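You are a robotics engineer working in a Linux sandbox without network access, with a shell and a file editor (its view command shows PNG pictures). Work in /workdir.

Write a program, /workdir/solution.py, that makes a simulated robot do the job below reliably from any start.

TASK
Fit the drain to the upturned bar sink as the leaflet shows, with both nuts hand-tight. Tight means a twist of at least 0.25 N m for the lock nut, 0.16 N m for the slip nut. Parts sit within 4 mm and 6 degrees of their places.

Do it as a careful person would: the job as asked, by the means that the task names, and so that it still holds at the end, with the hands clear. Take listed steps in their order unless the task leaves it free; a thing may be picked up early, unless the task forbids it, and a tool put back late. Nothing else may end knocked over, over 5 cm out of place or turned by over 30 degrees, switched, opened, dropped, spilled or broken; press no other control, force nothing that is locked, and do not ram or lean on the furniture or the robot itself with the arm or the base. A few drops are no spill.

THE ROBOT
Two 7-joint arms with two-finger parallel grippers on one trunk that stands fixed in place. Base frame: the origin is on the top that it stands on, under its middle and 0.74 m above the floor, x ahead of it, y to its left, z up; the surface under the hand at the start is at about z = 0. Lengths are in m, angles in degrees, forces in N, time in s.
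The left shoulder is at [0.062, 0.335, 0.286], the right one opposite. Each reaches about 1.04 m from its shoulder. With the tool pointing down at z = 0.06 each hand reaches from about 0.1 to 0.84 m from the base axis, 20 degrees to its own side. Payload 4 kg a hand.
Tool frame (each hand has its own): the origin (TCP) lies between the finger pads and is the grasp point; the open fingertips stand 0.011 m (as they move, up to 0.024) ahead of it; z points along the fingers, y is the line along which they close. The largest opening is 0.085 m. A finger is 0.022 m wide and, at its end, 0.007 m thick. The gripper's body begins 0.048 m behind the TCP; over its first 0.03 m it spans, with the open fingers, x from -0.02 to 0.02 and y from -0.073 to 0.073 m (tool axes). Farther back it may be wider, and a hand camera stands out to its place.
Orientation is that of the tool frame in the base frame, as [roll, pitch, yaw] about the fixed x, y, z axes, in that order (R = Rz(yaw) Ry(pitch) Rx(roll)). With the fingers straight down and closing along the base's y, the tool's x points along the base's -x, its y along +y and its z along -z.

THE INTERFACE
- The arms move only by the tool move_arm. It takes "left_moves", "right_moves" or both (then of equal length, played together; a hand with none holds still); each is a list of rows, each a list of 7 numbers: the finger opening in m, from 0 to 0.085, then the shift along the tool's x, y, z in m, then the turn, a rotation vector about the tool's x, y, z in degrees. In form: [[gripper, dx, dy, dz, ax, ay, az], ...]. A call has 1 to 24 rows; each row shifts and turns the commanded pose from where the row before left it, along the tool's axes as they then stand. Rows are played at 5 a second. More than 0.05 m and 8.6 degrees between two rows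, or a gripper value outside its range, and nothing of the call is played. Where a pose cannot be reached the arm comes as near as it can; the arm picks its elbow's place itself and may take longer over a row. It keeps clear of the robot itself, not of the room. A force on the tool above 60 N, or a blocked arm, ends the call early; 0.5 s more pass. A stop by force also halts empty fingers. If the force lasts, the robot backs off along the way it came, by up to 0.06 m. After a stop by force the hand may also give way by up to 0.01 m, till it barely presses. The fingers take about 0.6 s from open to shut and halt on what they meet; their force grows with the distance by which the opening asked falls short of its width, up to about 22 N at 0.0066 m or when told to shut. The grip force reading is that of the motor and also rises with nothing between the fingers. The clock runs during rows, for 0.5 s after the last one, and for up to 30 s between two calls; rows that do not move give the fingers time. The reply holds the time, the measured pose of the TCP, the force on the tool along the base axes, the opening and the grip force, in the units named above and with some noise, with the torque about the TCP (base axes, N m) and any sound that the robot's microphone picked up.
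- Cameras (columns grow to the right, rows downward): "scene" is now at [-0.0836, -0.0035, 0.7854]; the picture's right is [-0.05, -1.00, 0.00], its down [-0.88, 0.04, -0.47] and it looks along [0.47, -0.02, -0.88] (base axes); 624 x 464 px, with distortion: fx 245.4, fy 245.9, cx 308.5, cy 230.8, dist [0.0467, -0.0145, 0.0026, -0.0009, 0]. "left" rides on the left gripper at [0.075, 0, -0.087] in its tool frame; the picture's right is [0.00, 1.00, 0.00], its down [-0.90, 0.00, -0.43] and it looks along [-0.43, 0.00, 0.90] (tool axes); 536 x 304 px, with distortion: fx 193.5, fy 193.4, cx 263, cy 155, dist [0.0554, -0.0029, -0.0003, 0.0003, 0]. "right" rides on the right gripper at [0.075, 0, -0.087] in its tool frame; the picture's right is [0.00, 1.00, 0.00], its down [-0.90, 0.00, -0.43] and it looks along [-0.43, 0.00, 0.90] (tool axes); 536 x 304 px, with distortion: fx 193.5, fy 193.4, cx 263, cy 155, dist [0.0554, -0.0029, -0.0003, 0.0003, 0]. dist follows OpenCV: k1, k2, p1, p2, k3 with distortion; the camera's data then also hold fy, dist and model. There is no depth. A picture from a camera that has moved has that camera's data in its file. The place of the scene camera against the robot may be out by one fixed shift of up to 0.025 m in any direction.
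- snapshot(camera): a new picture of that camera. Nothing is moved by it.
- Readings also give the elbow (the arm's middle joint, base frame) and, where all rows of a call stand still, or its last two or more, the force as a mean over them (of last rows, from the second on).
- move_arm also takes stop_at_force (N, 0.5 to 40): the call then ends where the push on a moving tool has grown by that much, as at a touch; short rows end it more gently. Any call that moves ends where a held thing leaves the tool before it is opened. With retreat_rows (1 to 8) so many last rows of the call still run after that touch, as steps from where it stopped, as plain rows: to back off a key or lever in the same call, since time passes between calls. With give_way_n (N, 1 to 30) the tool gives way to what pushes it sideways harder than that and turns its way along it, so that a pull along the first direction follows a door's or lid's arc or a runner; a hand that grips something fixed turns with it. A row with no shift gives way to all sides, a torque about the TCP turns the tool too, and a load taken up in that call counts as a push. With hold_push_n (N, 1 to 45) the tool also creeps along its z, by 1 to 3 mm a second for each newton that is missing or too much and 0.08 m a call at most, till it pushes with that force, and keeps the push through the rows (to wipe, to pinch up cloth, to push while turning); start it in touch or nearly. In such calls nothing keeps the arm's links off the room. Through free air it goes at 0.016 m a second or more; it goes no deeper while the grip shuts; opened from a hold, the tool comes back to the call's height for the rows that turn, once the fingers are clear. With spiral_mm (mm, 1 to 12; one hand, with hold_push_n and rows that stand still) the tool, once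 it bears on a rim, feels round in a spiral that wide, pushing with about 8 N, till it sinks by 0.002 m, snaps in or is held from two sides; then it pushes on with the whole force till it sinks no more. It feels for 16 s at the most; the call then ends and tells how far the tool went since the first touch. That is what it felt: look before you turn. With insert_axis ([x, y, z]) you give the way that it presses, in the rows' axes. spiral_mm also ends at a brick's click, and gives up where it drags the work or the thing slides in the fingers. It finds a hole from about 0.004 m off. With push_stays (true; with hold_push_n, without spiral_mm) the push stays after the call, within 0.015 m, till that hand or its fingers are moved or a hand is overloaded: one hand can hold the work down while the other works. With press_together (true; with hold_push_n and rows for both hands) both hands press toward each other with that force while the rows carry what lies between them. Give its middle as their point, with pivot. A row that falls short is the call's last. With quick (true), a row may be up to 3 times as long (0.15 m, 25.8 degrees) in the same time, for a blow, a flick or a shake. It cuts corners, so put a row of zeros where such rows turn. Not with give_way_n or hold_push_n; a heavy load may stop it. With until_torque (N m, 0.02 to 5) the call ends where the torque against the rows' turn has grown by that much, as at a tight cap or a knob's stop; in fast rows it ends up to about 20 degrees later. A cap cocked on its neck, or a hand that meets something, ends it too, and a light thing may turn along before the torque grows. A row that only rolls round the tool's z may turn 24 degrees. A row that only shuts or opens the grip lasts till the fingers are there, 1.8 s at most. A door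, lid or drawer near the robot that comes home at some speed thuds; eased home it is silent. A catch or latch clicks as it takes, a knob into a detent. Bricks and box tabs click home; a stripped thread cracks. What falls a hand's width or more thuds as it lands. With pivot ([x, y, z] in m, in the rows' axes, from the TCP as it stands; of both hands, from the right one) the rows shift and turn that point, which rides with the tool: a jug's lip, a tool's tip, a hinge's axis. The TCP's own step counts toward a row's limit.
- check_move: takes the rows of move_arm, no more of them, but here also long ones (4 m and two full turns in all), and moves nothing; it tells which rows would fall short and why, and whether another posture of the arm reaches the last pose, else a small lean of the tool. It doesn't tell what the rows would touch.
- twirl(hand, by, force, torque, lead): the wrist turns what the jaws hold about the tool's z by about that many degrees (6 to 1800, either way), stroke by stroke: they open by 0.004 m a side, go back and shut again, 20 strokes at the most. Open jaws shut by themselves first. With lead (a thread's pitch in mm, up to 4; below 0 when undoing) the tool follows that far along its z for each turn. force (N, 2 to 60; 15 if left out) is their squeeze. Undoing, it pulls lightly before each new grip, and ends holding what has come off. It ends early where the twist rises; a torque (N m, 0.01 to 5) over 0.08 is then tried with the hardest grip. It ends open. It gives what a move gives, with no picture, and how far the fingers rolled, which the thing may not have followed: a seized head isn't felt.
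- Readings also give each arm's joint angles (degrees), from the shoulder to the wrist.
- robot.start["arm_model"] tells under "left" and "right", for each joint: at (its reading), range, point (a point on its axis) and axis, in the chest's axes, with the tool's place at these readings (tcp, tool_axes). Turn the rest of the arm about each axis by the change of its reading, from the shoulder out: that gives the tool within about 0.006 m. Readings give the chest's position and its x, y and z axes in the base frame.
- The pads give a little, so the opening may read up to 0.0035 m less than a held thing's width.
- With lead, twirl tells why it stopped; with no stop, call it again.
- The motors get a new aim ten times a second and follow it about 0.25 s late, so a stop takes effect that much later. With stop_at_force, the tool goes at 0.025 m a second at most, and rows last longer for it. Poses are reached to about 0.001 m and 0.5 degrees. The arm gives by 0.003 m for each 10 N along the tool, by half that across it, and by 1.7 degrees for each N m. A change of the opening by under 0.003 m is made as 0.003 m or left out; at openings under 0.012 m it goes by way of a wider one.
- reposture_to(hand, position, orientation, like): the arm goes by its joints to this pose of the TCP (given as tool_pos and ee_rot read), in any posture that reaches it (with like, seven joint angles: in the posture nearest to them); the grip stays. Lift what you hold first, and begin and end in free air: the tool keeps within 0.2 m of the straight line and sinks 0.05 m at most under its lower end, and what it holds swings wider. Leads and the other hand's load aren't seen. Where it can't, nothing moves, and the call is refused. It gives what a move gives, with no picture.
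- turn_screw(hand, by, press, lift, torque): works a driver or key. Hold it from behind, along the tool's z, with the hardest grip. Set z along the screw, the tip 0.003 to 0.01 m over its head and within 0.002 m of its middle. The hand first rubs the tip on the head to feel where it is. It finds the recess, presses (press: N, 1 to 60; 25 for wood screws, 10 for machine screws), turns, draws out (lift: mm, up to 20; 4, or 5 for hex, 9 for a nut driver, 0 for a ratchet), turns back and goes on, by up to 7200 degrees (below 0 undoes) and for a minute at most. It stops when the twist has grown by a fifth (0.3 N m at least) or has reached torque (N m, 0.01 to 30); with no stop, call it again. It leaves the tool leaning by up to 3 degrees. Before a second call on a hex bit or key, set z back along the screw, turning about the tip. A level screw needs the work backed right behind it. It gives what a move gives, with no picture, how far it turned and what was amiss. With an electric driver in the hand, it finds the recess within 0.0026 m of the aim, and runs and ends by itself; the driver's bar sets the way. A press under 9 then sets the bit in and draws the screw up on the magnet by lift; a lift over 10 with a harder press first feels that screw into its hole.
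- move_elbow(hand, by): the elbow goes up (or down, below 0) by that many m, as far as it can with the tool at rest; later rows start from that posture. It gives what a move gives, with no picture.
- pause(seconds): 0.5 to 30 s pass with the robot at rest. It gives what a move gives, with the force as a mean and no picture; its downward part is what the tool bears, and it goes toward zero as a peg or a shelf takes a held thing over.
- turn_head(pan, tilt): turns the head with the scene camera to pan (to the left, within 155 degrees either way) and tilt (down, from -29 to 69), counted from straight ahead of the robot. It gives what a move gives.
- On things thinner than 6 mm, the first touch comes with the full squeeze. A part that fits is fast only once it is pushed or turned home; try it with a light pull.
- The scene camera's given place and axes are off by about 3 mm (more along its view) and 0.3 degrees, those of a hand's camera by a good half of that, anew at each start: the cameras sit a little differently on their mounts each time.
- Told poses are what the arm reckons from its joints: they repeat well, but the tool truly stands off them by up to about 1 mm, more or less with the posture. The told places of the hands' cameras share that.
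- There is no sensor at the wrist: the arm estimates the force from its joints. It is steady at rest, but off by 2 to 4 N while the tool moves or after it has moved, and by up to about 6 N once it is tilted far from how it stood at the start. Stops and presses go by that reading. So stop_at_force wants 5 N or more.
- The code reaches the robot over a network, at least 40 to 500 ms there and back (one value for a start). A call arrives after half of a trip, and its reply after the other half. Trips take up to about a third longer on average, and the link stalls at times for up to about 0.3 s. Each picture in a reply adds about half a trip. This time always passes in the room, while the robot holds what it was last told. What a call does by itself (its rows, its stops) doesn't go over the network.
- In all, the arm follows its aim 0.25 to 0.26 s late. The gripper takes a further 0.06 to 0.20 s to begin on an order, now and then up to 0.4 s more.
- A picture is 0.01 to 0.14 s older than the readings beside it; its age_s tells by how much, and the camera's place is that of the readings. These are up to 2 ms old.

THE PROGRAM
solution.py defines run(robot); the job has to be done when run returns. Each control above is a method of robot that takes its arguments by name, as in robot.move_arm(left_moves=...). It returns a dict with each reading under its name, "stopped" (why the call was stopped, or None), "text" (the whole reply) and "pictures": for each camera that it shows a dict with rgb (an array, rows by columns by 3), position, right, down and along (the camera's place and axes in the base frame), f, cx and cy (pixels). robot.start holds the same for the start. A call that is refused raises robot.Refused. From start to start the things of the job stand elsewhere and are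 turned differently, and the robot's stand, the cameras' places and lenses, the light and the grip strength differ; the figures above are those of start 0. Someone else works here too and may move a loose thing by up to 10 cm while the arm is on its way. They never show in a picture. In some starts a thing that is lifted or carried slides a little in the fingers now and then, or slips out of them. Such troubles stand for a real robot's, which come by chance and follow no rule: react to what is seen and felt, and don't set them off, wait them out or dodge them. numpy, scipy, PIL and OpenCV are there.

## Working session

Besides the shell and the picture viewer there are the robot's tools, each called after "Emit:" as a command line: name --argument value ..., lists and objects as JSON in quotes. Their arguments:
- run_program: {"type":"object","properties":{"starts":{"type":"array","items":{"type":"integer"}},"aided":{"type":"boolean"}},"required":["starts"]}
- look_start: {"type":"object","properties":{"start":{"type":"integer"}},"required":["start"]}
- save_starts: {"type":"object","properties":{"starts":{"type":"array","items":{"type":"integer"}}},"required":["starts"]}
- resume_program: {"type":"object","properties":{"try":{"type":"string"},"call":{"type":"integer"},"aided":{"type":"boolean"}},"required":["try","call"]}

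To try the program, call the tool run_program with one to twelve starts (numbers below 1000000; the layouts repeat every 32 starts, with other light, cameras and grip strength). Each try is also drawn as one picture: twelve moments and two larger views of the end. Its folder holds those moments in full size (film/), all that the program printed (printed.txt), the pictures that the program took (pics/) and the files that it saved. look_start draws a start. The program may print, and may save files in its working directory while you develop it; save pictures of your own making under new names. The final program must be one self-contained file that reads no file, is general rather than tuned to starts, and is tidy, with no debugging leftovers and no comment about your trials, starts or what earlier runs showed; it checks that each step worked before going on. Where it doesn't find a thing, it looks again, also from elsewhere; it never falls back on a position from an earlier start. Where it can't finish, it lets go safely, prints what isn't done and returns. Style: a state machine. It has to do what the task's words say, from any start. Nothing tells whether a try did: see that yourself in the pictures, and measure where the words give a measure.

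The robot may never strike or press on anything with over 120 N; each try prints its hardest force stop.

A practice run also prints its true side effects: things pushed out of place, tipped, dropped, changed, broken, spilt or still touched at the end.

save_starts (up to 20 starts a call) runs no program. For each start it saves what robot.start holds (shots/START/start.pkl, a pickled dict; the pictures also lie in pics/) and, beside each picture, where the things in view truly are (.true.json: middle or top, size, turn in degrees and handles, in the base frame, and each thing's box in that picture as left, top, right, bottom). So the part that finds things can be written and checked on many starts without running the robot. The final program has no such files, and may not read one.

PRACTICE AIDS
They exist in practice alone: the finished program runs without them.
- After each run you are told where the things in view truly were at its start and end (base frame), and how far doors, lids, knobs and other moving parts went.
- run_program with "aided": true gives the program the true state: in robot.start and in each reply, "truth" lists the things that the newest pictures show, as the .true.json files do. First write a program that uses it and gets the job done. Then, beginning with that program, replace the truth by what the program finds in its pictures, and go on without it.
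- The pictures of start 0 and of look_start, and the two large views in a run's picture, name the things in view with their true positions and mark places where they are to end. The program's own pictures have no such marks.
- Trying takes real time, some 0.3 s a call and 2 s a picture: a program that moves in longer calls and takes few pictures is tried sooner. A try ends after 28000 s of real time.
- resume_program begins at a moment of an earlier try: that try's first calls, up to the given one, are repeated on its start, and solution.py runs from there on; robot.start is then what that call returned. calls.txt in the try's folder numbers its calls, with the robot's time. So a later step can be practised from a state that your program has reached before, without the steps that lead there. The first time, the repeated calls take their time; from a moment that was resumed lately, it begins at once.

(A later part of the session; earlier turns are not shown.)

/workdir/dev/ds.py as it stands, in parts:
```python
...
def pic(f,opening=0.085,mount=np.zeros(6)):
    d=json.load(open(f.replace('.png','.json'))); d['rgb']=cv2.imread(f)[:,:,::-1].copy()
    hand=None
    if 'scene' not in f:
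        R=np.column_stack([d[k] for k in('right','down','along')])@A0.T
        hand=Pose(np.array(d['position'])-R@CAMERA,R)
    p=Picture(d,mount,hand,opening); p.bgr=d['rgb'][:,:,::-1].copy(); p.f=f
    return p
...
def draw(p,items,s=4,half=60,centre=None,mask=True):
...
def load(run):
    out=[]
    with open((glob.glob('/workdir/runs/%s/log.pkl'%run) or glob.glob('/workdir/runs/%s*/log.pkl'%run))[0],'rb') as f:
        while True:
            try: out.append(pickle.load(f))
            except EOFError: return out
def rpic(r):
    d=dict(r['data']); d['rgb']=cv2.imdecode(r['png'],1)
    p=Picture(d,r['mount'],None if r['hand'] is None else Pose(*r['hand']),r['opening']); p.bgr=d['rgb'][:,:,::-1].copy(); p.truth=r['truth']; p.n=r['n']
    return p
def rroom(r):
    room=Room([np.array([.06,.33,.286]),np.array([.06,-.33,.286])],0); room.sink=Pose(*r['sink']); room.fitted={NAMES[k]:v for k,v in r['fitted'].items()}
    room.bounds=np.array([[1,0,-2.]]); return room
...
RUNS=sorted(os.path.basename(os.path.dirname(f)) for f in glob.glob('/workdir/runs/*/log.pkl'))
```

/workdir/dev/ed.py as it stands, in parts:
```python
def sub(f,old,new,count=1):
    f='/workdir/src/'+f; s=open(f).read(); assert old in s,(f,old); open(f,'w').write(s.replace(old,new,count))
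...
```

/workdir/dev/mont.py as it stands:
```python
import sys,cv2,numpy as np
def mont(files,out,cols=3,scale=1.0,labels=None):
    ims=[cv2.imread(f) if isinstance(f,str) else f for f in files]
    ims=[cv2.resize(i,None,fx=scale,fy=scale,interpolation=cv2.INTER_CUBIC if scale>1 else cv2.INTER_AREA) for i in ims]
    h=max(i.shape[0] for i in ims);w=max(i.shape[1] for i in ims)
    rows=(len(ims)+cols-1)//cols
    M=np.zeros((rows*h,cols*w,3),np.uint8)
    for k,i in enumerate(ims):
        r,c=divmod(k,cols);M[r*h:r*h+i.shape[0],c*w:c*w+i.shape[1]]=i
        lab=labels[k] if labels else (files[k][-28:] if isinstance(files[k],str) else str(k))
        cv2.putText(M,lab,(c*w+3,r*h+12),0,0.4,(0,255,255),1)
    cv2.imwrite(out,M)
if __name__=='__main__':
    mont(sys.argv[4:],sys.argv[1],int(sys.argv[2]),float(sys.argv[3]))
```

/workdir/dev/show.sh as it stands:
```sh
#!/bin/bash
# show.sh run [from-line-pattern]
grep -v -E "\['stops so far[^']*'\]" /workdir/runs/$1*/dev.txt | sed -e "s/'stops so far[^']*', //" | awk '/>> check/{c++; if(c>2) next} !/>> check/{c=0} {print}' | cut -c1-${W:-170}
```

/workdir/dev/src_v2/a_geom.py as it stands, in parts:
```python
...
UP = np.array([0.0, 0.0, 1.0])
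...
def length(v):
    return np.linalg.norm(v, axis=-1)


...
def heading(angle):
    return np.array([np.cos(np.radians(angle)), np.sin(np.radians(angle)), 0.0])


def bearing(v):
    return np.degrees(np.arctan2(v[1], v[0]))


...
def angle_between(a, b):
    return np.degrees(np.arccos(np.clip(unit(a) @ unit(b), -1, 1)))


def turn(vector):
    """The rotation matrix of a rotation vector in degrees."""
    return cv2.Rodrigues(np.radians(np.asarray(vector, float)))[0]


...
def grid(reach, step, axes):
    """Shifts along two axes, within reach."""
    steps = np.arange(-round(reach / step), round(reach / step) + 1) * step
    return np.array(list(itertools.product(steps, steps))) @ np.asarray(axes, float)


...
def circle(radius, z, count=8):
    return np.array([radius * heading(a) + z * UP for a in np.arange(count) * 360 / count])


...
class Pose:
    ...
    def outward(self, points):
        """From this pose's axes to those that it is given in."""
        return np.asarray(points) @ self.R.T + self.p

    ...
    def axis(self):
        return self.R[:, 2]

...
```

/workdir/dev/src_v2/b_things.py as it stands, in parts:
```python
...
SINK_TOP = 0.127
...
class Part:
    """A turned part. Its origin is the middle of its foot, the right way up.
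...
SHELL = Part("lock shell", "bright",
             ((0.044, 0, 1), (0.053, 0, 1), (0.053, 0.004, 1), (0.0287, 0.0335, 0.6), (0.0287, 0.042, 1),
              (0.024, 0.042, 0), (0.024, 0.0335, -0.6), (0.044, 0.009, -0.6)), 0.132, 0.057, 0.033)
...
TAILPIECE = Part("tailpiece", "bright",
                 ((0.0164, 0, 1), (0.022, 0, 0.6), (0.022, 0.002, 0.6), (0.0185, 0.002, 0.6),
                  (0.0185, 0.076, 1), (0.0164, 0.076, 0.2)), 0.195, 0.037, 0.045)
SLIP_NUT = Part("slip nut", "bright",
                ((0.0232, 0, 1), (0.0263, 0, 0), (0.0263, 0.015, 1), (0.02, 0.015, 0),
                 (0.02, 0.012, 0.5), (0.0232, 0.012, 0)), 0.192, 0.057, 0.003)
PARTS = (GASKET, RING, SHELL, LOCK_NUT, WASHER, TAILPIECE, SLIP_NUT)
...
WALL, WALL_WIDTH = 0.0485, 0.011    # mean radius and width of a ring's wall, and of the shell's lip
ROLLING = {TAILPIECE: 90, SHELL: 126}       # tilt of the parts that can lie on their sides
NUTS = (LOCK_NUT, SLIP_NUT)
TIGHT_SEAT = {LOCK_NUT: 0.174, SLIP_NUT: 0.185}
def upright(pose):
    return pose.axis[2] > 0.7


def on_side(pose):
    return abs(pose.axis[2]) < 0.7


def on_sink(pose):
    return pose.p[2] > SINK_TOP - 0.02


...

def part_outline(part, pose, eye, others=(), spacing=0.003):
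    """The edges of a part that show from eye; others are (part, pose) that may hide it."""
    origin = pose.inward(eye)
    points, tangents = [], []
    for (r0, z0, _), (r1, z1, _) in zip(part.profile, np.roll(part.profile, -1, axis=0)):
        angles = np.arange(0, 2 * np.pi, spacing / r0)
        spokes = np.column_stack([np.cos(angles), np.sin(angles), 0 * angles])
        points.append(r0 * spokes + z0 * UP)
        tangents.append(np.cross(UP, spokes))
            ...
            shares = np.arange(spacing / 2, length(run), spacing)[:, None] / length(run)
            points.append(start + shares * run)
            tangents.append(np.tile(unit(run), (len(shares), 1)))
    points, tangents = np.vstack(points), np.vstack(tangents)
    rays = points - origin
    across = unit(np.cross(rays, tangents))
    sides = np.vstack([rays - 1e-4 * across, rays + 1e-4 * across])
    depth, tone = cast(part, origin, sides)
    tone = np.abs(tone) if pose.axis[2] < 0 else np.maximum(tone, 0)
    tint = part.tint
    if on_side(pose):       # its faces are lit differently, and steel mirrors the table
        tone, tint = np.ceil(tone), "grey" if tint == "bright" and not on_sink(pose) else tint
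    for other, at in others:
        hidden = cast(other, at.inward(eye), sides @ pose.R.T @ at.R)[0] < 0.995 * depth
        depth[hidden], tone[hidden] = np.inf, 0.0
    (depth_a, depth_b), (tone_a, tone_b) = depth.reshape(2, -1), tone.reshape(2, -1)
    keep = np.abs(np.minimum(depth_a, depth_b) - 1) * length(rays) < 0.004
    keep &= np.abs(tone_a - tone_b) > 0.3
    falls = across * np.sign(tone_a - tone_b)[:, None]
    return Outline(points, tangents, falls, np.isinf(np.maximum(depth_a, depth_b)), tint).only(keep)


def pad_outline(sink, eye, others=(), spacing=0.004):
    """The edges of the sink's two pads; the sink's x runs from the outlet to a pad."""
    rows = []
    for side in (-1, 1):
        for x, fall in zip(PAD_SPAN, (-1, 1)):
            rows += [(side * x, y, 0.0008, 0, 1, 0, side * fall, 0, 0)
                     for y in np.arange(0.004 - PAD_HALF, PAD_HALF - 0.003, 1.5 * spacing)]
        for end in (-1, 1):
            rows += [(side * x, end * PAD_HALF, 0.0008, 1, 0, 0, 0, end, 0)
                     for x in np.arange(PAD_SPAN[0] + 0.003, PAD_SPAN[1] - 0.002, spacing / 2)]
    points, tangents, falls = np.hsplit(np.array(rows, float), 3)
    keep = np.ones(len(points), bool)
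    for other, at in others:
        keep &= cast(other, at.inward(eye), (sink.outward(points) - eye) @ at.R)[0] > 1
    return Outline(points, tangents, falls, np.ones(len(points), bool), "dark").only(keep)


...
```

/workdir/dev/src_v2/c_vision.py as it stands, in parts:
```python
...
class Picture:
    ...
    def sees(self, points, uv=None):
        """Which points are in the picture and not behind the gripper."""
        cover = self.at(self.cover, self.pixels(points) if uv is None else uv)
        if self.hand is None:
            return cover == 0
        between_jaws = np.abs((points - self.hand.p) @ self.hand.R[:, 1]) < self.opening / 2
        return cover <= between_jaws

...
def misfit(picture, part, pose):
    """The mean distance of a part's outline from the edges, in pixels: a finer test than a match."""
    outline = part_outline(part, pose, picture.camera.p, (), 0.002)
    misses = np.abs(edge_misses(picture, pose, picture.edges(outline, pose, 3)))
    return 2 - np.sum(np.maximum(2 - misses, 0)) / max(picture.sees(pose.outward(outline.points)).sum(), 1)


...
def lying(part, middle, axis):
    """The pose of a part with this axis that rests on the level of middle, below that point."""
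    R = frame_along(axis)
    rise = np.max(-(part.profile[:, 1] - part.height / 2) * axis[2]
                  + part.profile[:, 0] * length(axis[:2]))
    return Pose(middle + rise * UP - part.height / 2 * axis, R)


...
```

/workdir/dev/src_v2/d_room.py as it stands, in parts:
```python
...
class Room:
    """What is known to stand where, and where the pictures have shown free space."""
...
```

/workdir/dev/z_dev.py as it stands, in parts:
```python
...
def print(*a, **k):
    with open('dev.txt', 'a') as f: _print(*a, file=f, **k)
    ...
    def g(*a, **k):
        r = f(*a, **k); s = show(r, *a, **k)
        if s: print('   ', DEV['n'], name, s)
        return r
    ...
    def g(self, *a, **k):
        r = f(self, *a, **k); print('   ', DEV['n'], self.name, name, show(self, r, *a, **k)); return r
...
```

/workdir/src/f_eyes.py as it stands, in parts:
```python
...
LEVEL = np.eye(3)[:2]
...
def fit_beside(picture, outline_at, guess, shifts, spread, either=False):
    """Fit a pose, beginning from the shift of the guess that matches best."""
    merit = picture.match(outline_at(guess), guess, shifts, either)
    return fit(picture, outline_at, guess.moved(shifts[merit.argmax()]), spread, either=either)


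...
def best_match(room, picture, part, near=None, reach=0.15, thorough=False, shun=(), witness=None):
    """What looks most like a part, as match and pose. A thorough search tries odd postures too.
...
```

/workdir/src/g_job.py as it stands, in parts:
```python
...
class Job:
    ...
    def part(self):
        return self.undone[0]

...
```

```bash
cd /workdir/dev; cat > g132.py <<'E'
from ds import *
P='/workdir/runs/108_start132/pics/'
room=Room([np.array([.06,.33,.286]),np.array([.06,-.33,.286])],0); room.bounds=np.array([[1,0,-2.]])
room.sink=Pose(np.array([.312,-.081,SINK_TOP]),turn(-90*UP))
room.fitted={p:TIGHT_SEAT.get(p,p.seat) for p in PARTS[:6]}
room.lifted=set(PARTS)
names='483_left 487_left 494_left 498_left 503_left 509_left 523_right 540_left 544_left 554_left 560_left 577_right 583_right 600_left 626_left 630_left 641_right 653_left 661_left 795_left 803_left 809_left 813_left 824_left 834_left 838_left 851_left 855_left 899_left 933_left 949_left'.split()
if __name__=='__main__':
    ims=[];labels=[]
    for n in names:
        p=pic(P+n+'.png')
        near=np.array([.2,-.3,0]) if int(n[:3])<780 else np.array([.02,-.15,0])
        m,pose=best_match(room,p,SLIP_NUT,near,0.15,True)
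        print(n,round(m,2),pose and (np.round(pose.outward(.0075*UP),3),round(angle_between(pose.axis,UP))))
        if pose: ims.append(cv2.resize(draw(p,[(part_outline(SLIP_NUT,pose,p.camera.p,(),0.002),pose)],4,max(28,int(8.5/length(p.camera.p-pose.p))),mask=False),(256,256))); labels.append('%s %.2f t%d'%(n[:5],m,angle_between(pose.axis,UP)))
    mont(ims,'/tmp/g.png',6,1,labels)
E
time python3 g132.py
```

```text
483_left 0.79 (array([ 0.195, -0.299,  0.008]), 0)
487_left 0.66 (array([ 0.199, -0.298,  0.026]), 54)
494_left 0.73 (array([ 0.196, -0.299,  0.019]), 28)
498_left 0.69 (array([ 0.195, -0.299,  0.024]), 32)
503_left 0.55 (array([ 0.194, -0.298,  0.008]), 180)
509_left 0.77 (array([ 0.192, -0.298,  0.008]), 0)
523_right 0.79 (array([ 0.198, -0.3  ,  0.019]), 30)
540_left 0.68 (array([ 0.195, -0.3  ,  0.021]), 33)
544_left 0.55 (array([ 0.194, -0.299,  0.008]), 180)
554_left 0.81 (array([ 0.187, -0.328,  0.008]), 0)
560_left 0.67 (array([ 0.19 , -0.326,  0.02 ]), 33)
577_right 0.74 (array([ 0.188, -0.332,  0.008]), 180)
583_right 0.63 (array([ 0.187, -0.331,  0.008]), 180)
600_left 0.78 (array([ 0.168, -0.354,  0.008]), 0)
626_left 0.71 (array([ 0.17 , -0.353,  0.02 ]), 32)
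630_left 0.62 (array([ 0.172, -0.354,  0.015]), 18)
641_right 0.74 (array([ 0.172, -0.356,  0.011]), 180)
653_left 0.71 (array([ 0.176, -0.35 ,  0.027]), 68)
661_left 0.55 (array([ 0.168, -0.353,  0.008]), 0)
795_left 0.87 (array([ 0.04 , -0.155,  0.027]), 4)
803_left 0.75 (array([ 0.031, -0.15 ,  0.019]), 28)
809_left 0.78 (array([ 0.037, -0.151,  0.027]), 4)
813_left 0.63 (array([ 0.028, -0.149,  0.008]), 180)
824_left 0.81 (array([ 0.002, -0.143,  0.022]), 38)
834_left 0.76 (array([ 0.009, -0.149,  0.027]), 4)
838_left 0.62 (array([ 0.006, -0.149,  0.021]), 91)
851_left 0.73 (array([ 0.004, -0.143,  0.008]), 180)
855_left 0.6 (array([ 0.004, -0.143,  0.007]), 180)
899_left 0.02 (array([ 0.147, -0.106,  0.046]), 65)
933_left 0.38 (array([0.062, 0.003, 0.045]), 92)
949_left 0.5 (array([ 0.035, -0.169,  0.045]), 78)
real	3m29.798s
user	3m28.000s
sys	0m0.177s
```

View /tmp/g.png

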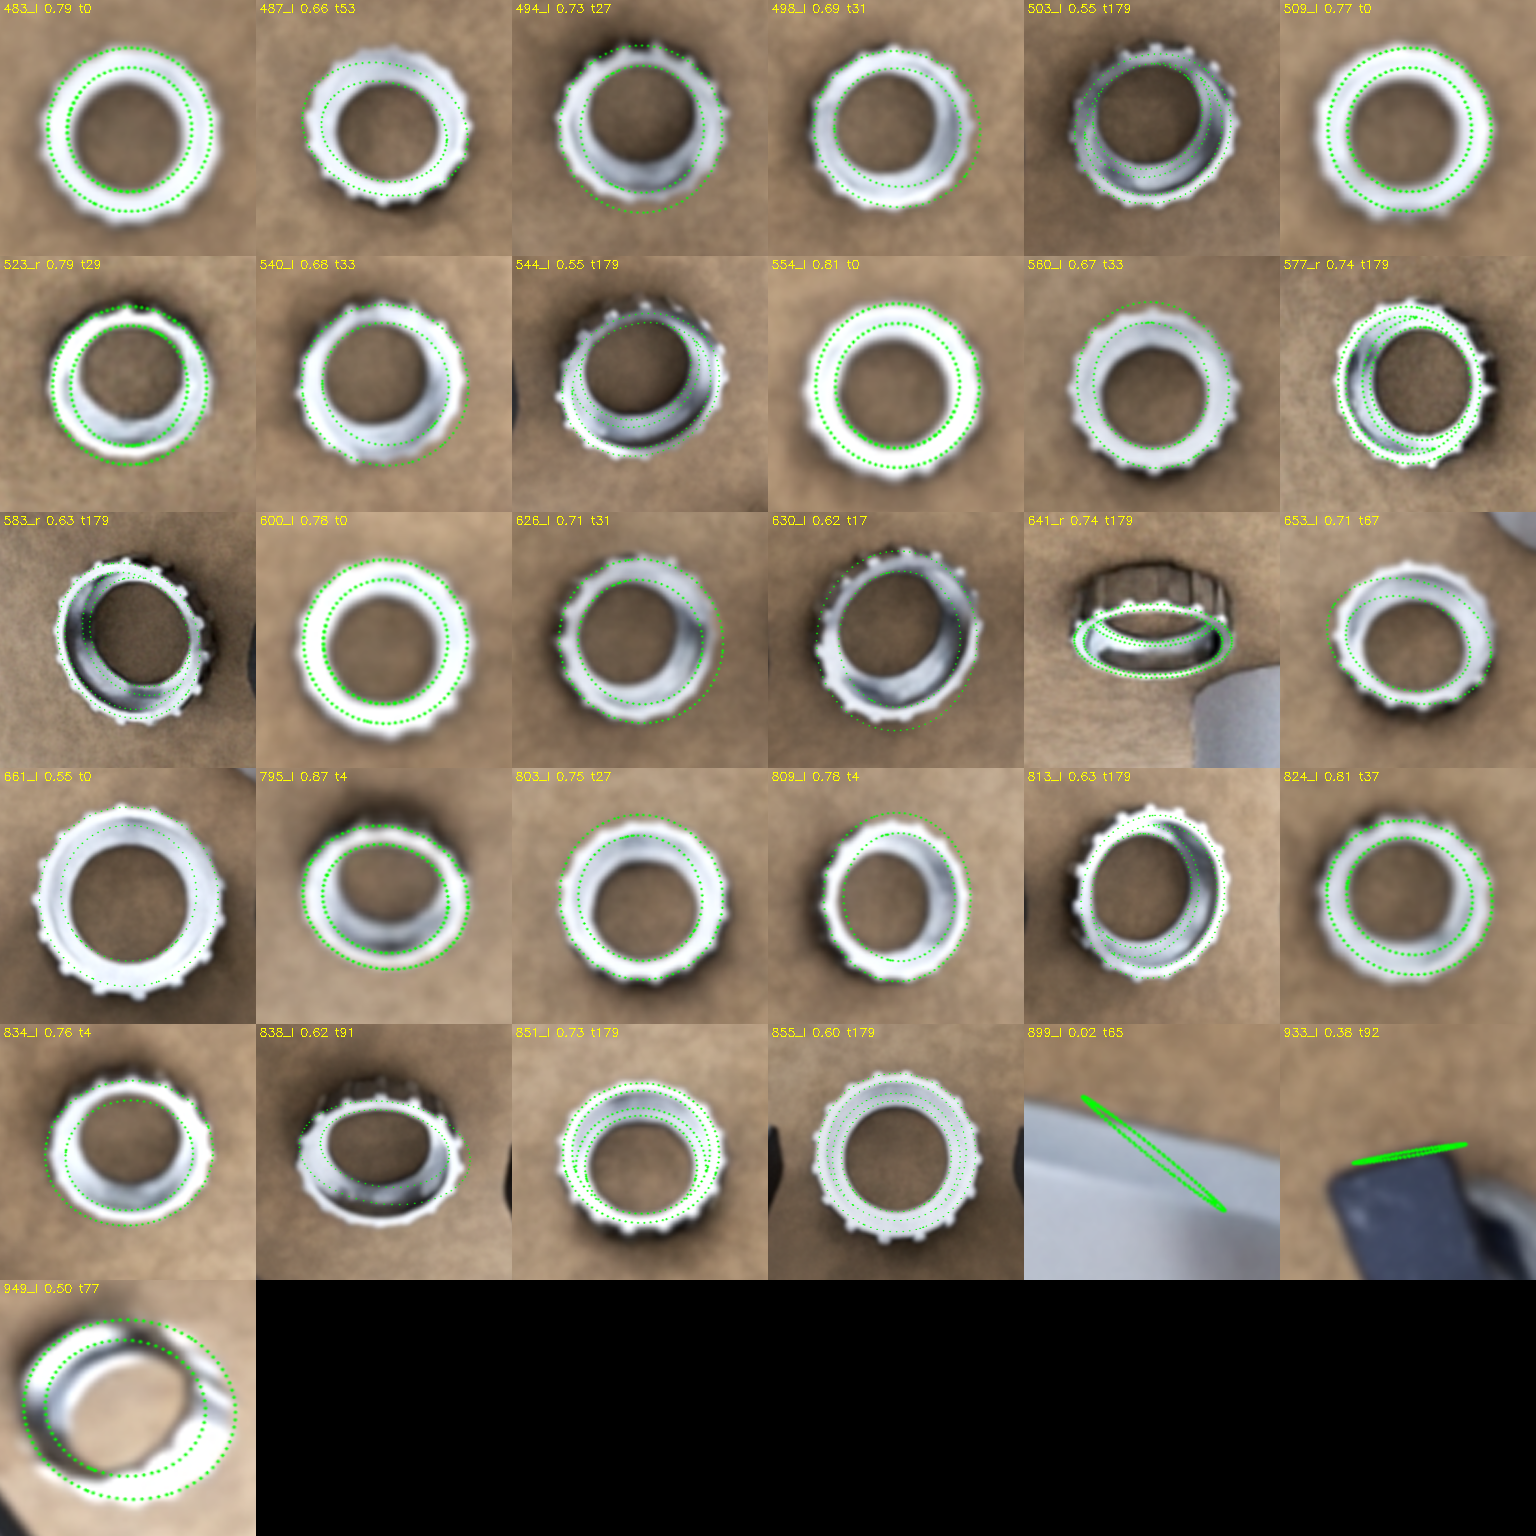

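```bash
cd /workdir/dev; cat > nutset.py <<'E'
from ds import *
S=[]
for run in RUNS:
    if int(run[:3])<15: continue
    try: L=load(run)
    except Exception: continue
    for r in L:
        t=r['truth'].get('slip nut')
        if not t or r['hand'] is None or r['sink'] is None or r['load'] or r['part']!='slip nut' or r['state'] not in('find','pick') or t['centre'][2]>0.05: continue
        p=rpic(r)
        if not p.sees(np.array(t['centre'])+circle(0.03,0)).all() or length(p.camera.p-t['centre'])>0.42: continue
        r['run']=run; S.append(r)
pickle.dump(S,open('/tmp/nutset.pkl','wb'))
c=Counter((r['run'],r['truth']['slip nut']['tilt']//15*15) for r in S if r['truth']['slip nut']['tilt']>5)
print(len(S),sorted(c.items())); print(S[-1]['truth']['slip nut'])
E
time python3 nutset.py
```

```text
442 [(('042_start29', 180), 3), (('048_start34', 180), 4), (('100_start108', 180), 6), (('100_start23', 180), 3), (('102_start2', 180), 9)]
{'name': 'slip nut', 'centre': [0.135, 0.0, 0.008], 'size': [0.058, 0.058, 0.015], 'yaw': 172.0, 'tilt': 0, 'foot_top_z': [0.0, 0.015]}
real	0m10.070s
user	0m7.212s
sys	0m2.588s
```

Emit:
resume_program --try "108_start132" --call 431 --aided true

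```text
start 132: the program ran to its end; ended at 2772 s after 787 calls; force stops 0; side effects: none; picture: runs/109_start132/film.png
truly, at the start (base frame, m): rubber gasket middle [0.346, 0.305, 0.02], turned -106.0 degrees; friction ring middle [0.309, 0.174, 0.019], turned -106.0 degrees; lock shell middle [0.346, -0.557, 0.021], turned 28.0 degrees; tailpiece washer middle [0.368, -0.292, 0.006], turned -168.0 degrees; flanged tailpiece middle [0.569, -0.213, 0.038], turned 141.0 degrees; slip nut middle [0.197, -0.344, 0.008], turned -124.0 degrees; bar sink middle [0.31, -0.08, 0.097], turned -90.0 degrees; drain leaflet middle [0.611, 0.239, 0.133], turned -87.0 degrees
truly, at the end (base frame, m): rubber gasket middle [0.312, -0.081, 0.129], turned -93.0 degrees; lock shell middle [0.312, -0.081, 0.153], turned 26.0 degrees; flanged tailpiece middle [0.313, -0.08, 0.233], turned 166.0 degrees; lock nut middle [0.312, -0.081, 0.178], turned -44.0 degrees; slip nut middle [0.064, -0.172, 0.029], turned -108.0 degrees; drain leaflet middle [0.611, 0.239, 0.133], turned -87.0 degrees; seal rest middle [0.328, 0.239, 0.009], turned -106.0 degrees
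The slip nut is nowhere to be seen.
The slip nut is not in its place.
The slip nut is nowhere to be seen.
```

```bash
cd /workdir; dev/show.sh 109 | head -90; cd dev; python3 nutset.py
```

```text
== survey [rubber gasket] call 0 t=876
    1 locate_sink True [313.8, -75.8] yaw 89.7 err [3.8, 5.2]
    8 left travel [0.301 0.265 0.38 ] yaw -15 lean 0 q [18, -9, 3, 101, 0, 88, 0]
    9 best_match rubber gasket e1 0.38 at [58.5, -323.0, 0.0] tilt 0 err [-251.5, -243.0, -127.5] (true tilt 0)
    9 best_match rubber gasket e1 0.35 at [58.6, -322.9, 0.0] tilt 0 err [-251.4, -242.9, -127.5] (true tilt 0)
    9 best_match tailpiece e1 0.49 at [473.5, -481.5, -0.0] tilt 0 err [162.5, -401.5, -195.0] (true tilt 0)
== find [slip nut] call 9 t=890
    14 left travel [ 0.273 -0.112  0.312] yaw -138 lean 0 q [60, 26, -6, 73, 3, 82, 71]
    18 left travel [ 0.299 -0.052  0.317] yaw -58 lean 25 q [61, 3, 3, 107, -1, 45, 1]
    22 left travel [ 0.365 -0.055  0.312] yaw 22 lean 0 q [63, 26, 18, 74, -8, 82, -67]
    23 mount_error 3 views [-0.3, -0.5, -1.3] [ 0.11 -0.09 -0.04] sink [310.9, -80.6]
    28 left travel [ 0.2   -0.265  0.179] yaw -105 lean 25 q [68, 35, -2, 89, -22, 38, 50]
    29 best_match slip nut e3 0.77 at [189.9, -303.6, 32.0] tilt 32 err [-2.0, -2.1, 30.4] (true tilt 180)
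    35 left travel [0.31 0.33 0.38] yaw 0 lean 0 q [3, -9, 3, 101, 0, 88, 0]
    43 right travel [ 0.356 -0.112  0.312] yaw -35 lean 0 q [33, 9, -4, 96, 1, 75, -72]
    47 right travel [ 0.285 -0.092  0.317] yaw 25 lean 25 q [46, -12, -10, 120, 14, 51, -39]
    51 right travel [ 0.28  -0.036  0.312] yaw 125 lean 0 q [51, 9, -3, 96, 1, 75, 71]
    52 mount_error 3 views [1.5, -0.1, -1.4] [-0.05  0.13 -0.02] sink [311.0, -81.0]
    56 right travel [ 0.238 -0.317  0.207] yaw -15 lean 0 q [24, -11, 16, 137, 4, 54, -25]
    57 best_match slip nut W e3 0.78 at [192.6, -301.1, 16.1] tilt 38 err [2.2, -1.9, 14.0] (true tilt 180)
== fetch [slip nut] call 57 t=974
== pick [slip nut] call 57 t=974
    65 right travel [-0.005 -0.571  0.38 ] yaw -105 lean 0 q [-102, -9, 3, 101, 0, 88, 0]
    70 left travel [ 0.2   -0.299  0.115] yaw 0 lean 2 q [72, 55, -15, 56, 16, 69, -86]
    71 again 0.61 at [193.1, -300.2, 16.1] tilt 38 err [2.7, -0.8, 14.0] (true tilt 180)
    71 best_match slip nut W e3 0.73 at [193.7, -299.7, 20.8] tilt 59 err [4.9, 0.7, 16.7] (true tilt 180)
== pick [slip nut] call 71 t=1006
    74 left travel [ 0.216 -0.295  0.108] yaw 13 lean -10 q [64, 58, -18, 53, 6, 71, -89]
    75 again 0.58 at [194.7, -300.7, 22.8] tilt 63 err [6.0, 0.6, 18.2] (true tilt 180)
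    75 best_match slip nut W e3 0.70 at [205.8, -297.4, 5.0] tilt 12 err [9.3, 1.2, 4.3] (true tilt 180)
== pick [slip nut] call 75 t=1016
    81 left travel [ 0.241 -0.289  0.097] yaw -165 lean 28 q [62, 62, 2, 48, -29, 79, 112]
    82 again 0.52 at [202.0, -297.6, 5.0] tilt 12 err [5.6, 0.8, 4.3] (true tilt 180)
    82 best_match slip nut W e3 0.64 at [195.3, -301.0, 0.0] tilt 0 err [0.3, -2.0, -0.5] (true tilt 180)
== pick [slip nut] call 82 t=1036
    85 left travel [ 0.248 -0.287  0.083] yaw -165 lean 40 q [55, 68, -3, 44, -35, 83, 118]
    86 again 0.56 at [196.5, -300.3, 0.0] tilt 0 err [1.5, -1.3, -0.5] (true tilt 180)
    86 best_match slip nut W e3 0.62 at [196.8, -297.1, 0.0] tilt 0 err [1.8, 1.9, -0.5] (true tilt 180)
    88 left feel_toward False left [0.8, -0.0, -0.4] F [-0.6, -0.9, -0.3]
    91 again 0.23 at [196.2, -296.3, -0.0] tilt 0 err [1.2, 2.7, -0.5] (true tilt 180)
    91 best_match slip nut W e3 0.73 at [196.3, -299.0, 19.3] tilt 178 err [1.2, 0.3, 3.8] (true tilt 180)
== pick [slip nut] call 92 t=1071
    95 left travel [ 0.227 -0.272  0.094] yaw -135 lean 30 q [62, 50, 3, 77, -40, 53, 99]
    96 again 0.60 at [194.9, -300.0, 15.5] tilt 178 err [-0.2, -0.8, 0.0] (true tilt 180)
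    96 best_match slip nut W e3 0.57 at [194.5, -299.5, 15.0] tilt 180 err [-0.5, -0.5, -0.5] (true tilt 180)
    98 left feel_toward False left [0.8, 0.4, 1.0] F [0.6, -2.2, 0.6]
    100 again 0.48 at [195.0, -299.6, 15.5] tilt 178 err [-0.1, -0.4, 0.0] (true tilt 180)
    100 best_match slip nut W e3 0.53 at [193.8, -299.9, 3.5] tilt 9 err [-2.4, -0.9, 2.9] (true tilt 180)
    101 left grasp opening 0.0572 force 23.0 held [-1.2, 0.0, 9.8] slant -150
== set_aside [slip nut] call 103 t=1101
    109 left travel [ 0.076 -0.183  0.076] yaw -30 lean -50 q [70, 70, -3, 49, -28, 100, -36]
    110 left feel_toward False left [0.2, -0.0, -0.8] F [-0.3, -0.3, 0.4] foot 0.0302
== check_below [slip nut] call 112 t=1122
== check [tailpiece] call 112 t=1122
    119 right travel [ 0.415 -0.535  0.38 ] yaw -30 lean 0 q [-29, 13, 2, 78, 0, 89, 1]
    123 left travel [ 0.354 -0.081  0.3  ] yaw 0 lean -12 q [54, 34, 11, 63, -14, 93, -45]
    124 locate_sink True [313.0, -81.5] yaw 90.3 err [1.0, -0.5]
    124 fit_seated tailpiece [0.0, 0.0, 0.0] tilt 0 true [0.313, -0.08, 0.233] [0.195, 0.271] tilt 0 yaw 166.0
== find [slip nut] call 124 t=1140
    128 left travel [ 0.119 -0.179  0.175] yaw 0 lean 0 q [90, 34, 11, 84, -7, 62, -78]
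    129 best_match slip nut e3 0.45 at [219.8, -169.1, 129.1] tilt 5 err [155.5, 3.4, 107.6] (true tilt 101)
    136 left travel [0.31 0.33 0.38] yaw 0 lean 0 q [4, -9, 3, 101, 0, 88, -1]
    137 best_match slip nut e1 0.47 at [-85.2, 4.4, 0.0] tilt 0 err [-149.2, 176.4, -21.5] (true tilt 101)
    140 left travel [0.456 0.436 0.38 ] yaw 15 lean 0 q [-6, 13, 12, 78, -3, 89, 3]
     >> check d fall short: row 22 (row 22: the arm would meet the robot's body; short by 0.015 m and 0.0 degrees; another posture of the arm reaches the last pose)
     >> check d fall short: row 24 (row 24: the arm would meet the robot's body; short by 0.016 m and 0.0 degrees; another posture of the arm reaches the last pose)
    150 right travel [0.046 0.04  0.355] yaw 15 lean 0 q [88, 8, -5, 89, 1, 83, -78]
    151 best_match slip nut e3 0.40 at [66.3, -15.2, 44.2] tilt 85 err [-5.1, 157.4, 15.8] (true tilt 101)
    158 right travel [ 0.415 -0.535  0.38 ] yaw -30 lean 0 q [-26, 13, 6, 78, -2, 89, 2]
    160 best_match slip nut e3 0.36 at [-121.9, 2.6, 28.1] tilt 23 err [-187.3, 177.0, 6.0] (true tilt 101)
    162 best_match slip nut e3 0.42 at [543.9, -597.2, 34.9] tilt 40 err [483.7, -422.3, 11.6] (true tilt 101)
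    167 right travel [ 0.504 -0.528  0.238] yaw 120 lean 0 q [-25, 27, -1, 84, 0, 69, 144]
    168 best_match slip nut e3 0.42 at [638.8, -555.9, -0.0] tilt 0 err [574.8, -383.9, -21.5] (true tilt 101)
    173 right travel [ 0.35 -0.62  0.38] yaw -45 lean 0 q [-44, 13, 2, 78, 0, 89, 1]
    175 best_match slip nut e3 0.37 at [655.5, -618.8, 23.5] tilt 12 err [592.7, -445.8, 1.8] (true tilt 101)
    180 right travel [ 0.348 -0.117  0.302] yaw -45 lean 0 q [33, 8, -3, 99, 0, 73, -82]
    181 locate_sink True [312.8, -81.5] yaw 90.2 err [0.8, -0.5]
    181 best_match slip nut e3 0.52 at [196.3, -102.9, 155.3] tilt 99 err [139.6, 68.2, 125.2] (true tilt 101)
    186 right travel [ 0.35 -0.62  0.38] yaw -45 lean 0 q [-44, 13, 1, 78, 0, 89, 0]
    191 left travel [ 0.15  -0.225  0.175] yaw 0 lean 0 q [73, 41, -15, 72, 10, 68, -88]
    192 best_match slip nut e3 0.52 at [54.0, -167.9, 23.6] tilt 65 err [-5.3, -0.8, -2.2] (true tilt 101)
    195 left travel [ 0.15  -0.05   0.175] yaw 0 lean 0 q [64, 21, -16, 108, 8, 52, -84]
    196 best_match slip nut e3 0.38 at [219.9, -62.0, 153.3] tilt 90 err [148.4, 109.8, 124.3] (true tilt 101)
    199 left travel [-0.027 -0.212  0.175] yaw 15 lean 0 q [91, 39, -14, 76, 9, 66, -121]
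    200 best_match slip nut e3 0.23 at [64.5, -172.2, 37.1] tilt 46 err [3.1, -4.9, 13.3] (true tilt 101)
    204 left travel [-0.006 -0.09   0.238] yaw -30 lean 0 q [97, 20, -2, 96, 1, 64, -70]
    205 best_match slip nut e3 0.51 at [-139.6, 52.8, 42.3] tilt 64 err [-198.2, 220.9, 16.6] (true tilt 101)
    209 left travel [ 0.31  -0.26   0.175] yaw -45 lean 0 q [67, 52, 0, 49, 0, 79, -22]
    210 best_match slip nut e3 0.43 at [281.5, -165.0, 136.0] tilt 20 err [218.5, 9.4, 114.1] (true tilt 101)
    214 left travel [0.31 0.33 0.38] yaw 0 lean 0 q [19, -10, 16, 101, 2, 88, -4]
459 [(('042_start29', 180), 3), (('048_start34', 180), 4), (('100_start108', 180), 6), (('100_start23', 180), 3), (('102_start2', 180), 9), (('109_start132', 90), 8), (('109_start132', 180), 9)]
{'name': 'slip nut', 'centre': [0.064, -0.172, 0.029], 'size': [0.058, 0.058, 0.015], 'yaw': -108.0, 'tilt': 101, 'foot_top_z': [-0.012, 0.071]}
```

```bash
cd /workdir/dev; rm -rf src_v3; cp -r ../src src_v3; python3 - <<'E'
from ed import *
sub('b_things.py','''                ((0.0232, 0, 1), (0.0263, 0, 0), (0.0263, 0.015, 1), (0.02, 0.015, 0),
                 (0.02, 0.012, 0.5), (0.0232, 0.012, 0)), 0.192, 0.057, 0.003)''','''                ((0.0232, 0, 1), (0.0263, 0, 0.1), (0.0263, 0.015, 1), (0.02, 0.015, 0.1),
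                 (0.02, 0.012, -0.8), (0.0232, 0.012, -0.8)), 0.192, 0.057, 0.003)''')
sub('b_things.py','''    tone = np.abs(tone) if pose.axis[2] < 0 else np.maximum(tone, 0)
    tint = part.tint
    if on_side(pose):       # its faces are lit differently, and steel mirrors the table
        tone, tint = np.ceil(tone), "grey" if tint == "bright" and not on_sink(pose) else tint
''','''    tone = np.maximum(tone, 0) if upright(pose) else np.abs(tone)
    tint = part.tint
    if on_side(pose):       # its faces are lit differently, and steel mirrors the table
        tone, tint = np.ceil(tone), "grey" if tint == "bright" and not on_sink(pose) else tint
''')
sub('b_things.py','ROLLING = {TAILPIECE: 90, SHELL: 126}       # tilt of the parts that can lie on their sides','ROLLING = {TAILPIECE: 90, SHELL: 126, SLIP_NUT: 90}     # tilt of the parts that can lie on their sides')
E
cat > nut1.py <<'E'
from ds import *
S=pickle.load(open('/tmp/nutset.pkl','rb'))
ims=[];labels=[]
for r in S:
    t=r['truth']['slip nut']
    if t['tilt']<5: continue
    p=rpic(r); room=rroom(r); c=np.array(t['centre'])*[1,1,0]
    res=[]
    axes=[-UP,UP] if t['tilt']>150 else [heading(a) for a in range(0,360,15)]
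    for ax in axes:
        g=lying(SLIP_NUT,c,ax)
        res.append(fit_beside(p,lambda q: part_outline(SLIP_NUT,q,p.camera.p,(),0.002),g,grid(0.004,0.001,LEVEL),(0.005,0.005,0,0,0,8)))
    m,pose=res[0] if t['tilt']>150 else max(res,key=rating)
    ims.append(cv2.resize(draw(p,[(part_outline(SLIP_NUT,pose,p.camera.p,(),0.002),pose)],4,max(20,int(8.5/length(p.camera.p-pose.p))),mask=False),(220,220)))
    labels.append('%.2f/%.2f mf %.2f/%.2f b%d'%(m,res[1][0],misfit(p,SLIP_NUT,pose),misfit(p,SLIP_NUT,res[1][1]),bearing(pose.axis)))
mont(ims,'/tmp/g.png',7,1,labels)
E
time python3 nut1.py
```

```text
real	0m4.453s
user	0m4.601s
sys	0m0.100s
```

View /tmp/g.png

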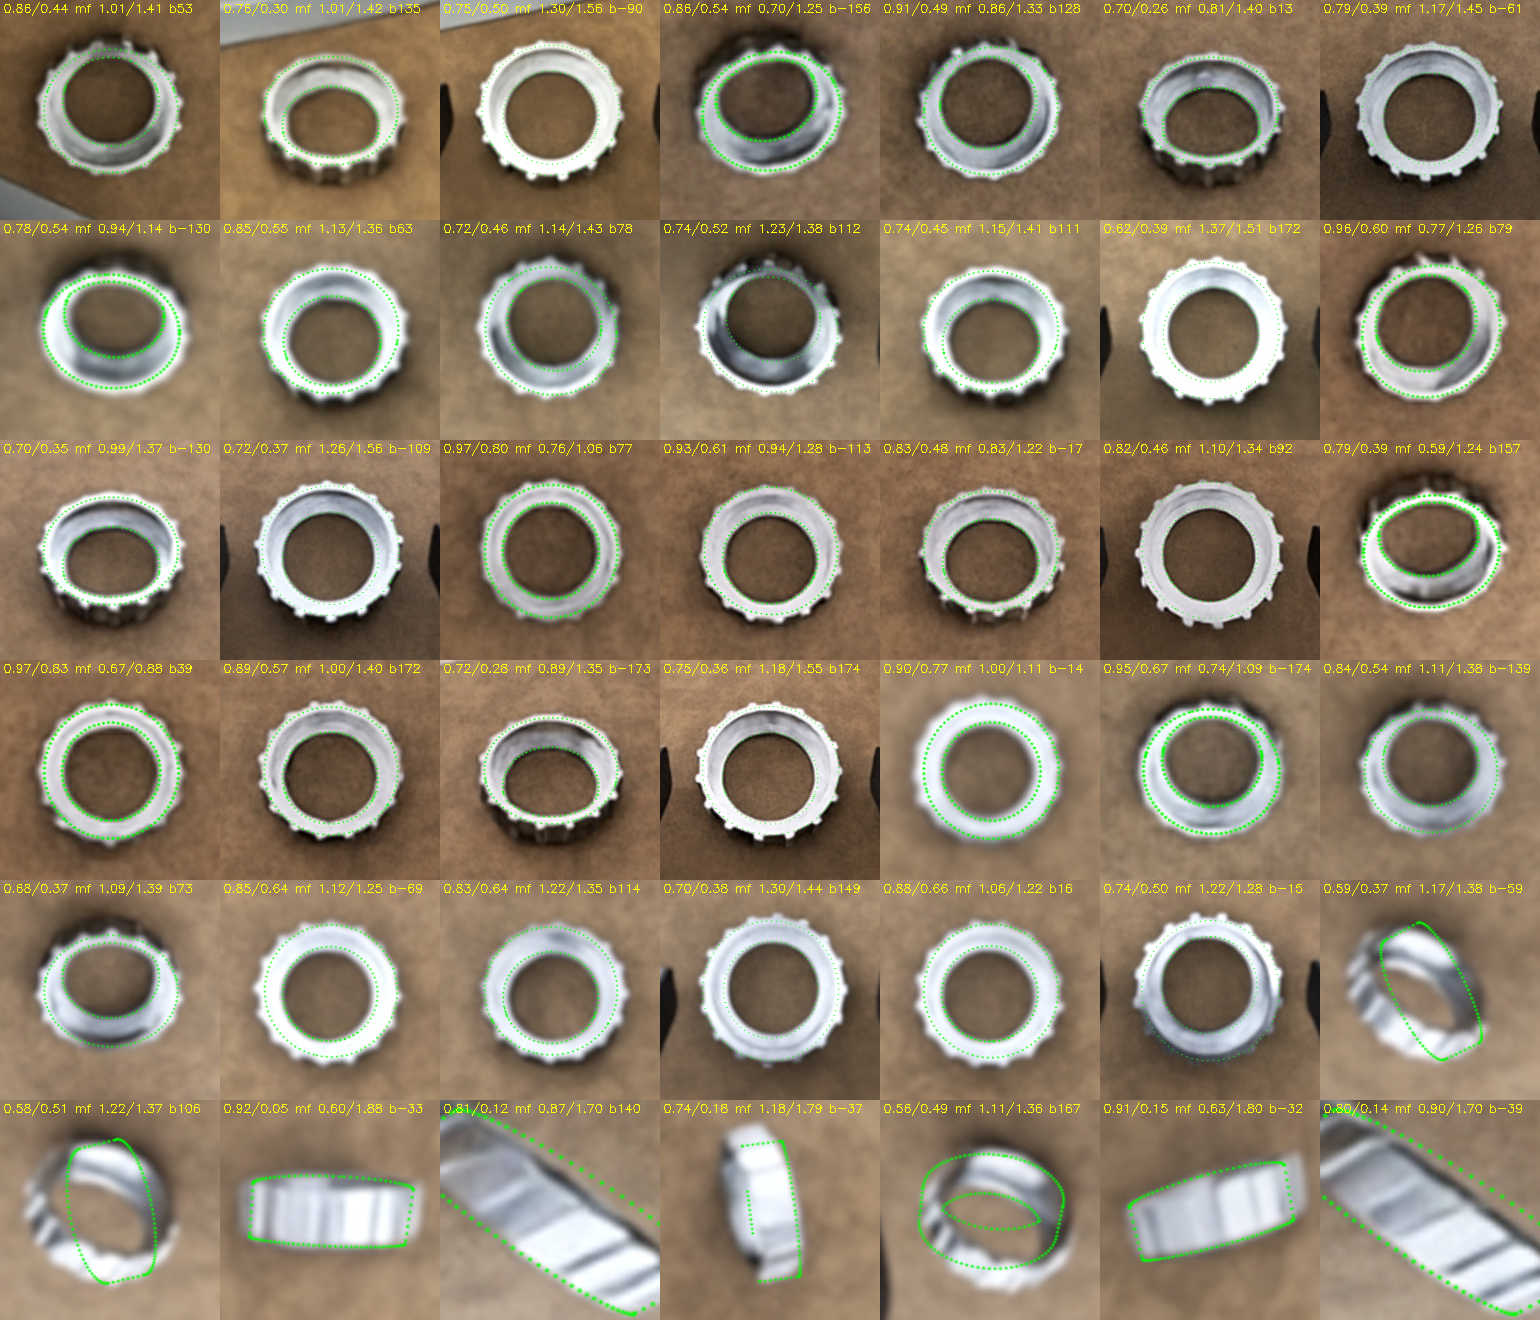

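```bash
cd /workdir/dev; cat > nut2.py <<'E'
from ds import *
S=pickle.load(open('/tmp/nutset.pkl','rb'))
down=[(rpic(r),np.array(r['truth']['slip nut']['centre'])*[1,1,0]) for r in S if r['truth']['slip nut']['tilt']>150]
up=[(rpic(r),np.array(r['truth']['slip nut']['centre'])*[1,1,0]) for r in S if r['truth']['slip nut']['tilt']<5][::10]
def score(part,data,ax):
    return np.array([fit_beside(p,lambda q: part_outline(part,q,p.camera.p,(),0.002),lying(part,c,ax),grid(0.004,0.001,LEVEL),(0.005,0.005,0,0,0,8))[0] for p,c in data])
for foot,top,hole,under in [(.0263,.0263,.02,.02),(.0267,.0263,.02,.02),(.027,.0263,.02,.02),(.0274,.0263,.02,.02),(.027,.027,.02,.02),(.027,.0263,.02,.0196),(.027,.0263,.0196,.0196),(.027,.0267,.0196,.0196),(.027,.027,.0196,.0196),(.027,.027,.0193,.0193)]:
    part=Part('slip nut','bright',((0.0232,0,1),(foot,0,.1),(top,.015,1),(hole,.015,.1),(under,.012,-.8),(.0232,.012,-.8)),.192,.057,.003)
    a,b,c,d=score(part,down,-UP),score(part,down,UP),score(part,up,UP),score(part,up,-UP)
    print(foot,top,hole,under,'down',np.percentile(a,[0,10,50]).round(2),'margin',np.percentile(a-b,[0,50]).round(2),'up',np.percentile(c,[0,10,50]).round(2),'margin',np.percentile(c-d,[0,10,50]).round(2))
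E
time python3 nut2.py
```

```text
0.0263 0.0263 0.02 0.02 down [0.62 0.7  0.8 ] margin [0.13 0.31] up [0.82 0.88 0.95] margin [-0.01  0.02  0.12]
0.0267 0.0263 0.02 0.02 down [0.74 0.82 0.92] margin [0.14 0.41] up [0.81 0.89 0.95] margin [-0.01  0.01  0.24]
0.027 0.0263 0.02 0.02 down [0.79 0.91 0.94] margin [0.14 0.43] up [0.81 0.88 0.95] margin [-0.01  0.01  0.29]
0.0274 0.0263 0.02 0.02 down [0.84 0.92 0.95] margin [0.14 0.45] up [0.79 0.89 0.95] margin [-0.01  0.02  0.3 ]
0.027 0.027 0.02 0.02 down [0.81 0.9  0.94] margin [0.01 0.34] up [0.73 0.8  0.94] margin [-0.01  0.01  0.23]
0.027 0.0263 0.02 0.0196 down [0.82 0.91 0.95] margin [0.14 0.42] up [0.78 0.88 0.95] margin [-0.01  0.04  0.31]
0.027 0.0263 0.0196 0.0196 down [0.82 0.91 0.95] margin [0.04 0.44] up [0.77 0.88 0.96] margin [-0.    0.06  0.31]
0.027 0.0267 0.0196 0.0196 down [0.82 0.92 0.95] margin [0.01 0.35] up [0.78 0.81 0.95] margin [-0.    0.06  0.27]
0.027 0.027 0.0196 0.0196 down [0.82 0.92 0.95] margin [0.   0.34] up [0.74 0.79 0.94] margin [-0.    0.05  0.25]
0.027 0.027 0.0193 0.0193 down [0.83 0.92 0.95] margin [0.   0.33] up [0.73 0.79 0.94] margin [-0.    0.11  0.27]
real	0m24.049s
user	0m23.119s
sys	0m1.065s
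```

```bash
cd /workdir/dev; python3 - <<'E'
from ed import *
sub('b_things.py','((0.0232, 0, 1), (0.0263, 0, 0.1), (0.0263, 0.015, 1), (0.02, 0.015, 0.1),\n                 (0.02, 0.012, -0.8), (0.0232, 0.012, -0.8))','((0.0232, 0, 1), (0.0272, 0, 0.1), (0.0263, 0.015, 1), (0.02, 0.015, 0.1),\n                 (0.02, 0.012, -1), (0.0232, 0.012, -0.8))')
sub('b_things.py','''    tone = np.maximum(tone, 0) if upright(pose) else np.abs(tone)
''','''    tone = np.abs(tone) if pose.axis[2] < 0.2 else np.maximum(tone, 0)
''')
E
cat > nut3.py <<'E'
from ds import *
import ds
S=pickle.load(open('/tmp/nutset.pkl','rb'))
data=[(rpic(r),np.array(r['truth']['slip nut']['centre'])*[1,1,0]) for r in S if 60<r['truth']['slip nut']['tilt']<150]
c=np.array([.025,-.175,0])
for f in sorted(glob.glob('/workdir/runs/108_start132/pics/*t.png')):
    if int(f.split('/')[-1].split('_')[0])<899: continue
    p=pic(f)
    if p.sees(c+circle(0.03,0.03)).all() and length(p.camera.p-c)<0.45: data.append((p,c))
print(len(data))
code=open('/workdir/src/b_things.py').read(); i=code.index('def part_outline'); j=code.index('def pad_outline')
alt=code[i:j].replace('def part_outline','def alt_outline').replace('np.ceil(tone),','np.ceil(tone % 1),')
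exec(alt)
ims=[];labels=[]
for p,c in data:
    for fn in (part_outline,alt_outline):
        res=[fit_beside(p,lambda q: fn(SLIP_NUT,q,p.camera.p,(),0.002),lying(SLIP_NUT,c,heading(a)),grid(0.006,0.0015,LEVEL),(0.005,0.005,0,0,0,8)) for a in range(0,360,15)]
        m,pose=max(res,key=rating)
        ims.append(cv2.resize(draw(p,[(fn(SLIP_NUT,pose,p.camera.p,(),0.002),pose)],4,max(14,int(9.5/length(p.camera.p-pose.p))),mask=False),(190,190)))
        labels.append('%.2f b%d v%d'%(m,bearing(pose.axis),angle_between(p.camera.p-c,UP)))
mont(ims,'/tmp/g.png',8,1,labels)
E
time python3 nut3.py; cd ..; for r in 100_start108 100_start23 102_start2; do echo $r; grep -A400 -m1 "DROP slip nut" runs/$r/dev.txt | grep -E "^==|grasp|travel" | grep -B2 -A3 -E "set_aside" | cut -c1-130; done
```

```text
20
100_start108
    530 left travel [ 0.347 -0.376  0.071] yaw -120 lean 50 q [50, 67, -3, 58, -60, 53, 107]
    536 left grasp opening 0.0575 force 30.6 held [0.4, 0.0, 12.5] slant -130
== set_aside [slip nut] call 538 t=970
    544 left travel [ 0.078 -0.146  0.084] yaw -30 lean -57 q [66, 70, -6, 55, -28, 102, -34]
== check [slip nut] call 547 t=991
    552 right travel [ 0.35 -0.62  0.38] yaw -45 lean 0 q [-46, 13, -2, 78, 1, 89, 0]
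--
    593 left travel [ 0.091 -0.114  0.071] yaw -180 lean 50 q [52, 56, -12, 91, -36, 67, 143]
    600 left grasp opening 0.0581 force 30.3 held [0.5, 0.0, 12.5] slant -130
== set_aside [slip nut] call 602 t=1142
    607 right travel [ 0.06 -0.66  0.38] yaw -90 lean 0 q [-85, 2, 6, 91, 0, 87, 0]
    614 left travel [ 0.078 -0.146  0.084] yaw -30 lean -57 q [68, 70, -1, 55, -31, 103, -32]
== check [slip nut] call 617 t=1172
--
    652 left travel [ 0.084 -0.146  0.059] yaw 150 lean 60 q [62, 76, -15, 50, -22, 102, 143]
    659 left grasp opening 0.0581 force 30.7 held [1.3, 0.0, 14.3] slant -120
== set_aside [slip nut] call 661 t=1270
    666 right travel [ 0.06 -0.66  0.38] yaw -90 lean 0 q [-85, 2, 5, 91, 0, 87, 0]
    672 left travel [ 0.078 -0.146  0.084] yaw -30 lean -57 q [67, 70, -2, 55, -30, 103, -32]
== check [slip nut] call 675 t=1300
100_start23
    466 left travel [ 0.351 -0.448  0.059] yaw -105 lean 60 q [50, 72, -13, 61, -79, 34, 120]
    472 left grasp opening 0.0581 force 27.1 held [1.0, 0.0, 14.4] slant -120
== set_aside [slip nut] call 474 t=767
    482 left travel [ 0.078 -0.147  0.084] yaw -30 lean -57 q [66, 70, -7, 55, -27, 102, -34]
== check [slip nut] call 485 t=786
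    491 right travel [ 0.35 -0.62  0.38] yaw -45 lean 0 q [-52, 14, -9, 78, 2, 89, -2]
102_start2
    533 left travel [ 0.213 -0.245  0.071] yaw -15 lean 50 q [101, 54, 5, 91, 66, 52, -135]
    540 left grasp opening 0.0575 force 19.6 held [-0.1, 0.0, 12.4] slant -130
== set_aside [slip nut] call 542 t=935
    548 left travel [ 0.078 -0.146  0.084] yaw -30 lean -57 q [62, 71, -14, 54, -22, 100, -38]
== check [slip nut] call 551 t=953
== recover [slip nut] call 551 t=953
--
    574 left travel [ 0.084 -0.158  0.059] yaw 165 lean 60 q [60, 71, -8, 63, -34, 92, 144]
    580 left grasp opening 0.0573 force 19.7 held [1.2, 0.0, 14.5] slant -120
== set_aside [slip nut] call 582 t=1011
    589 left travel [ 0.078 -0.147  0.084] yaw -30 lean -57 q [67, 70, -4, 54, -30, 103, -33]
== check [slip nut] call 592 t=1034
== recover [slip nut] call 592 t=1034
real	0m12.573s
user	0m12.550s
sys	0m0.204s
```

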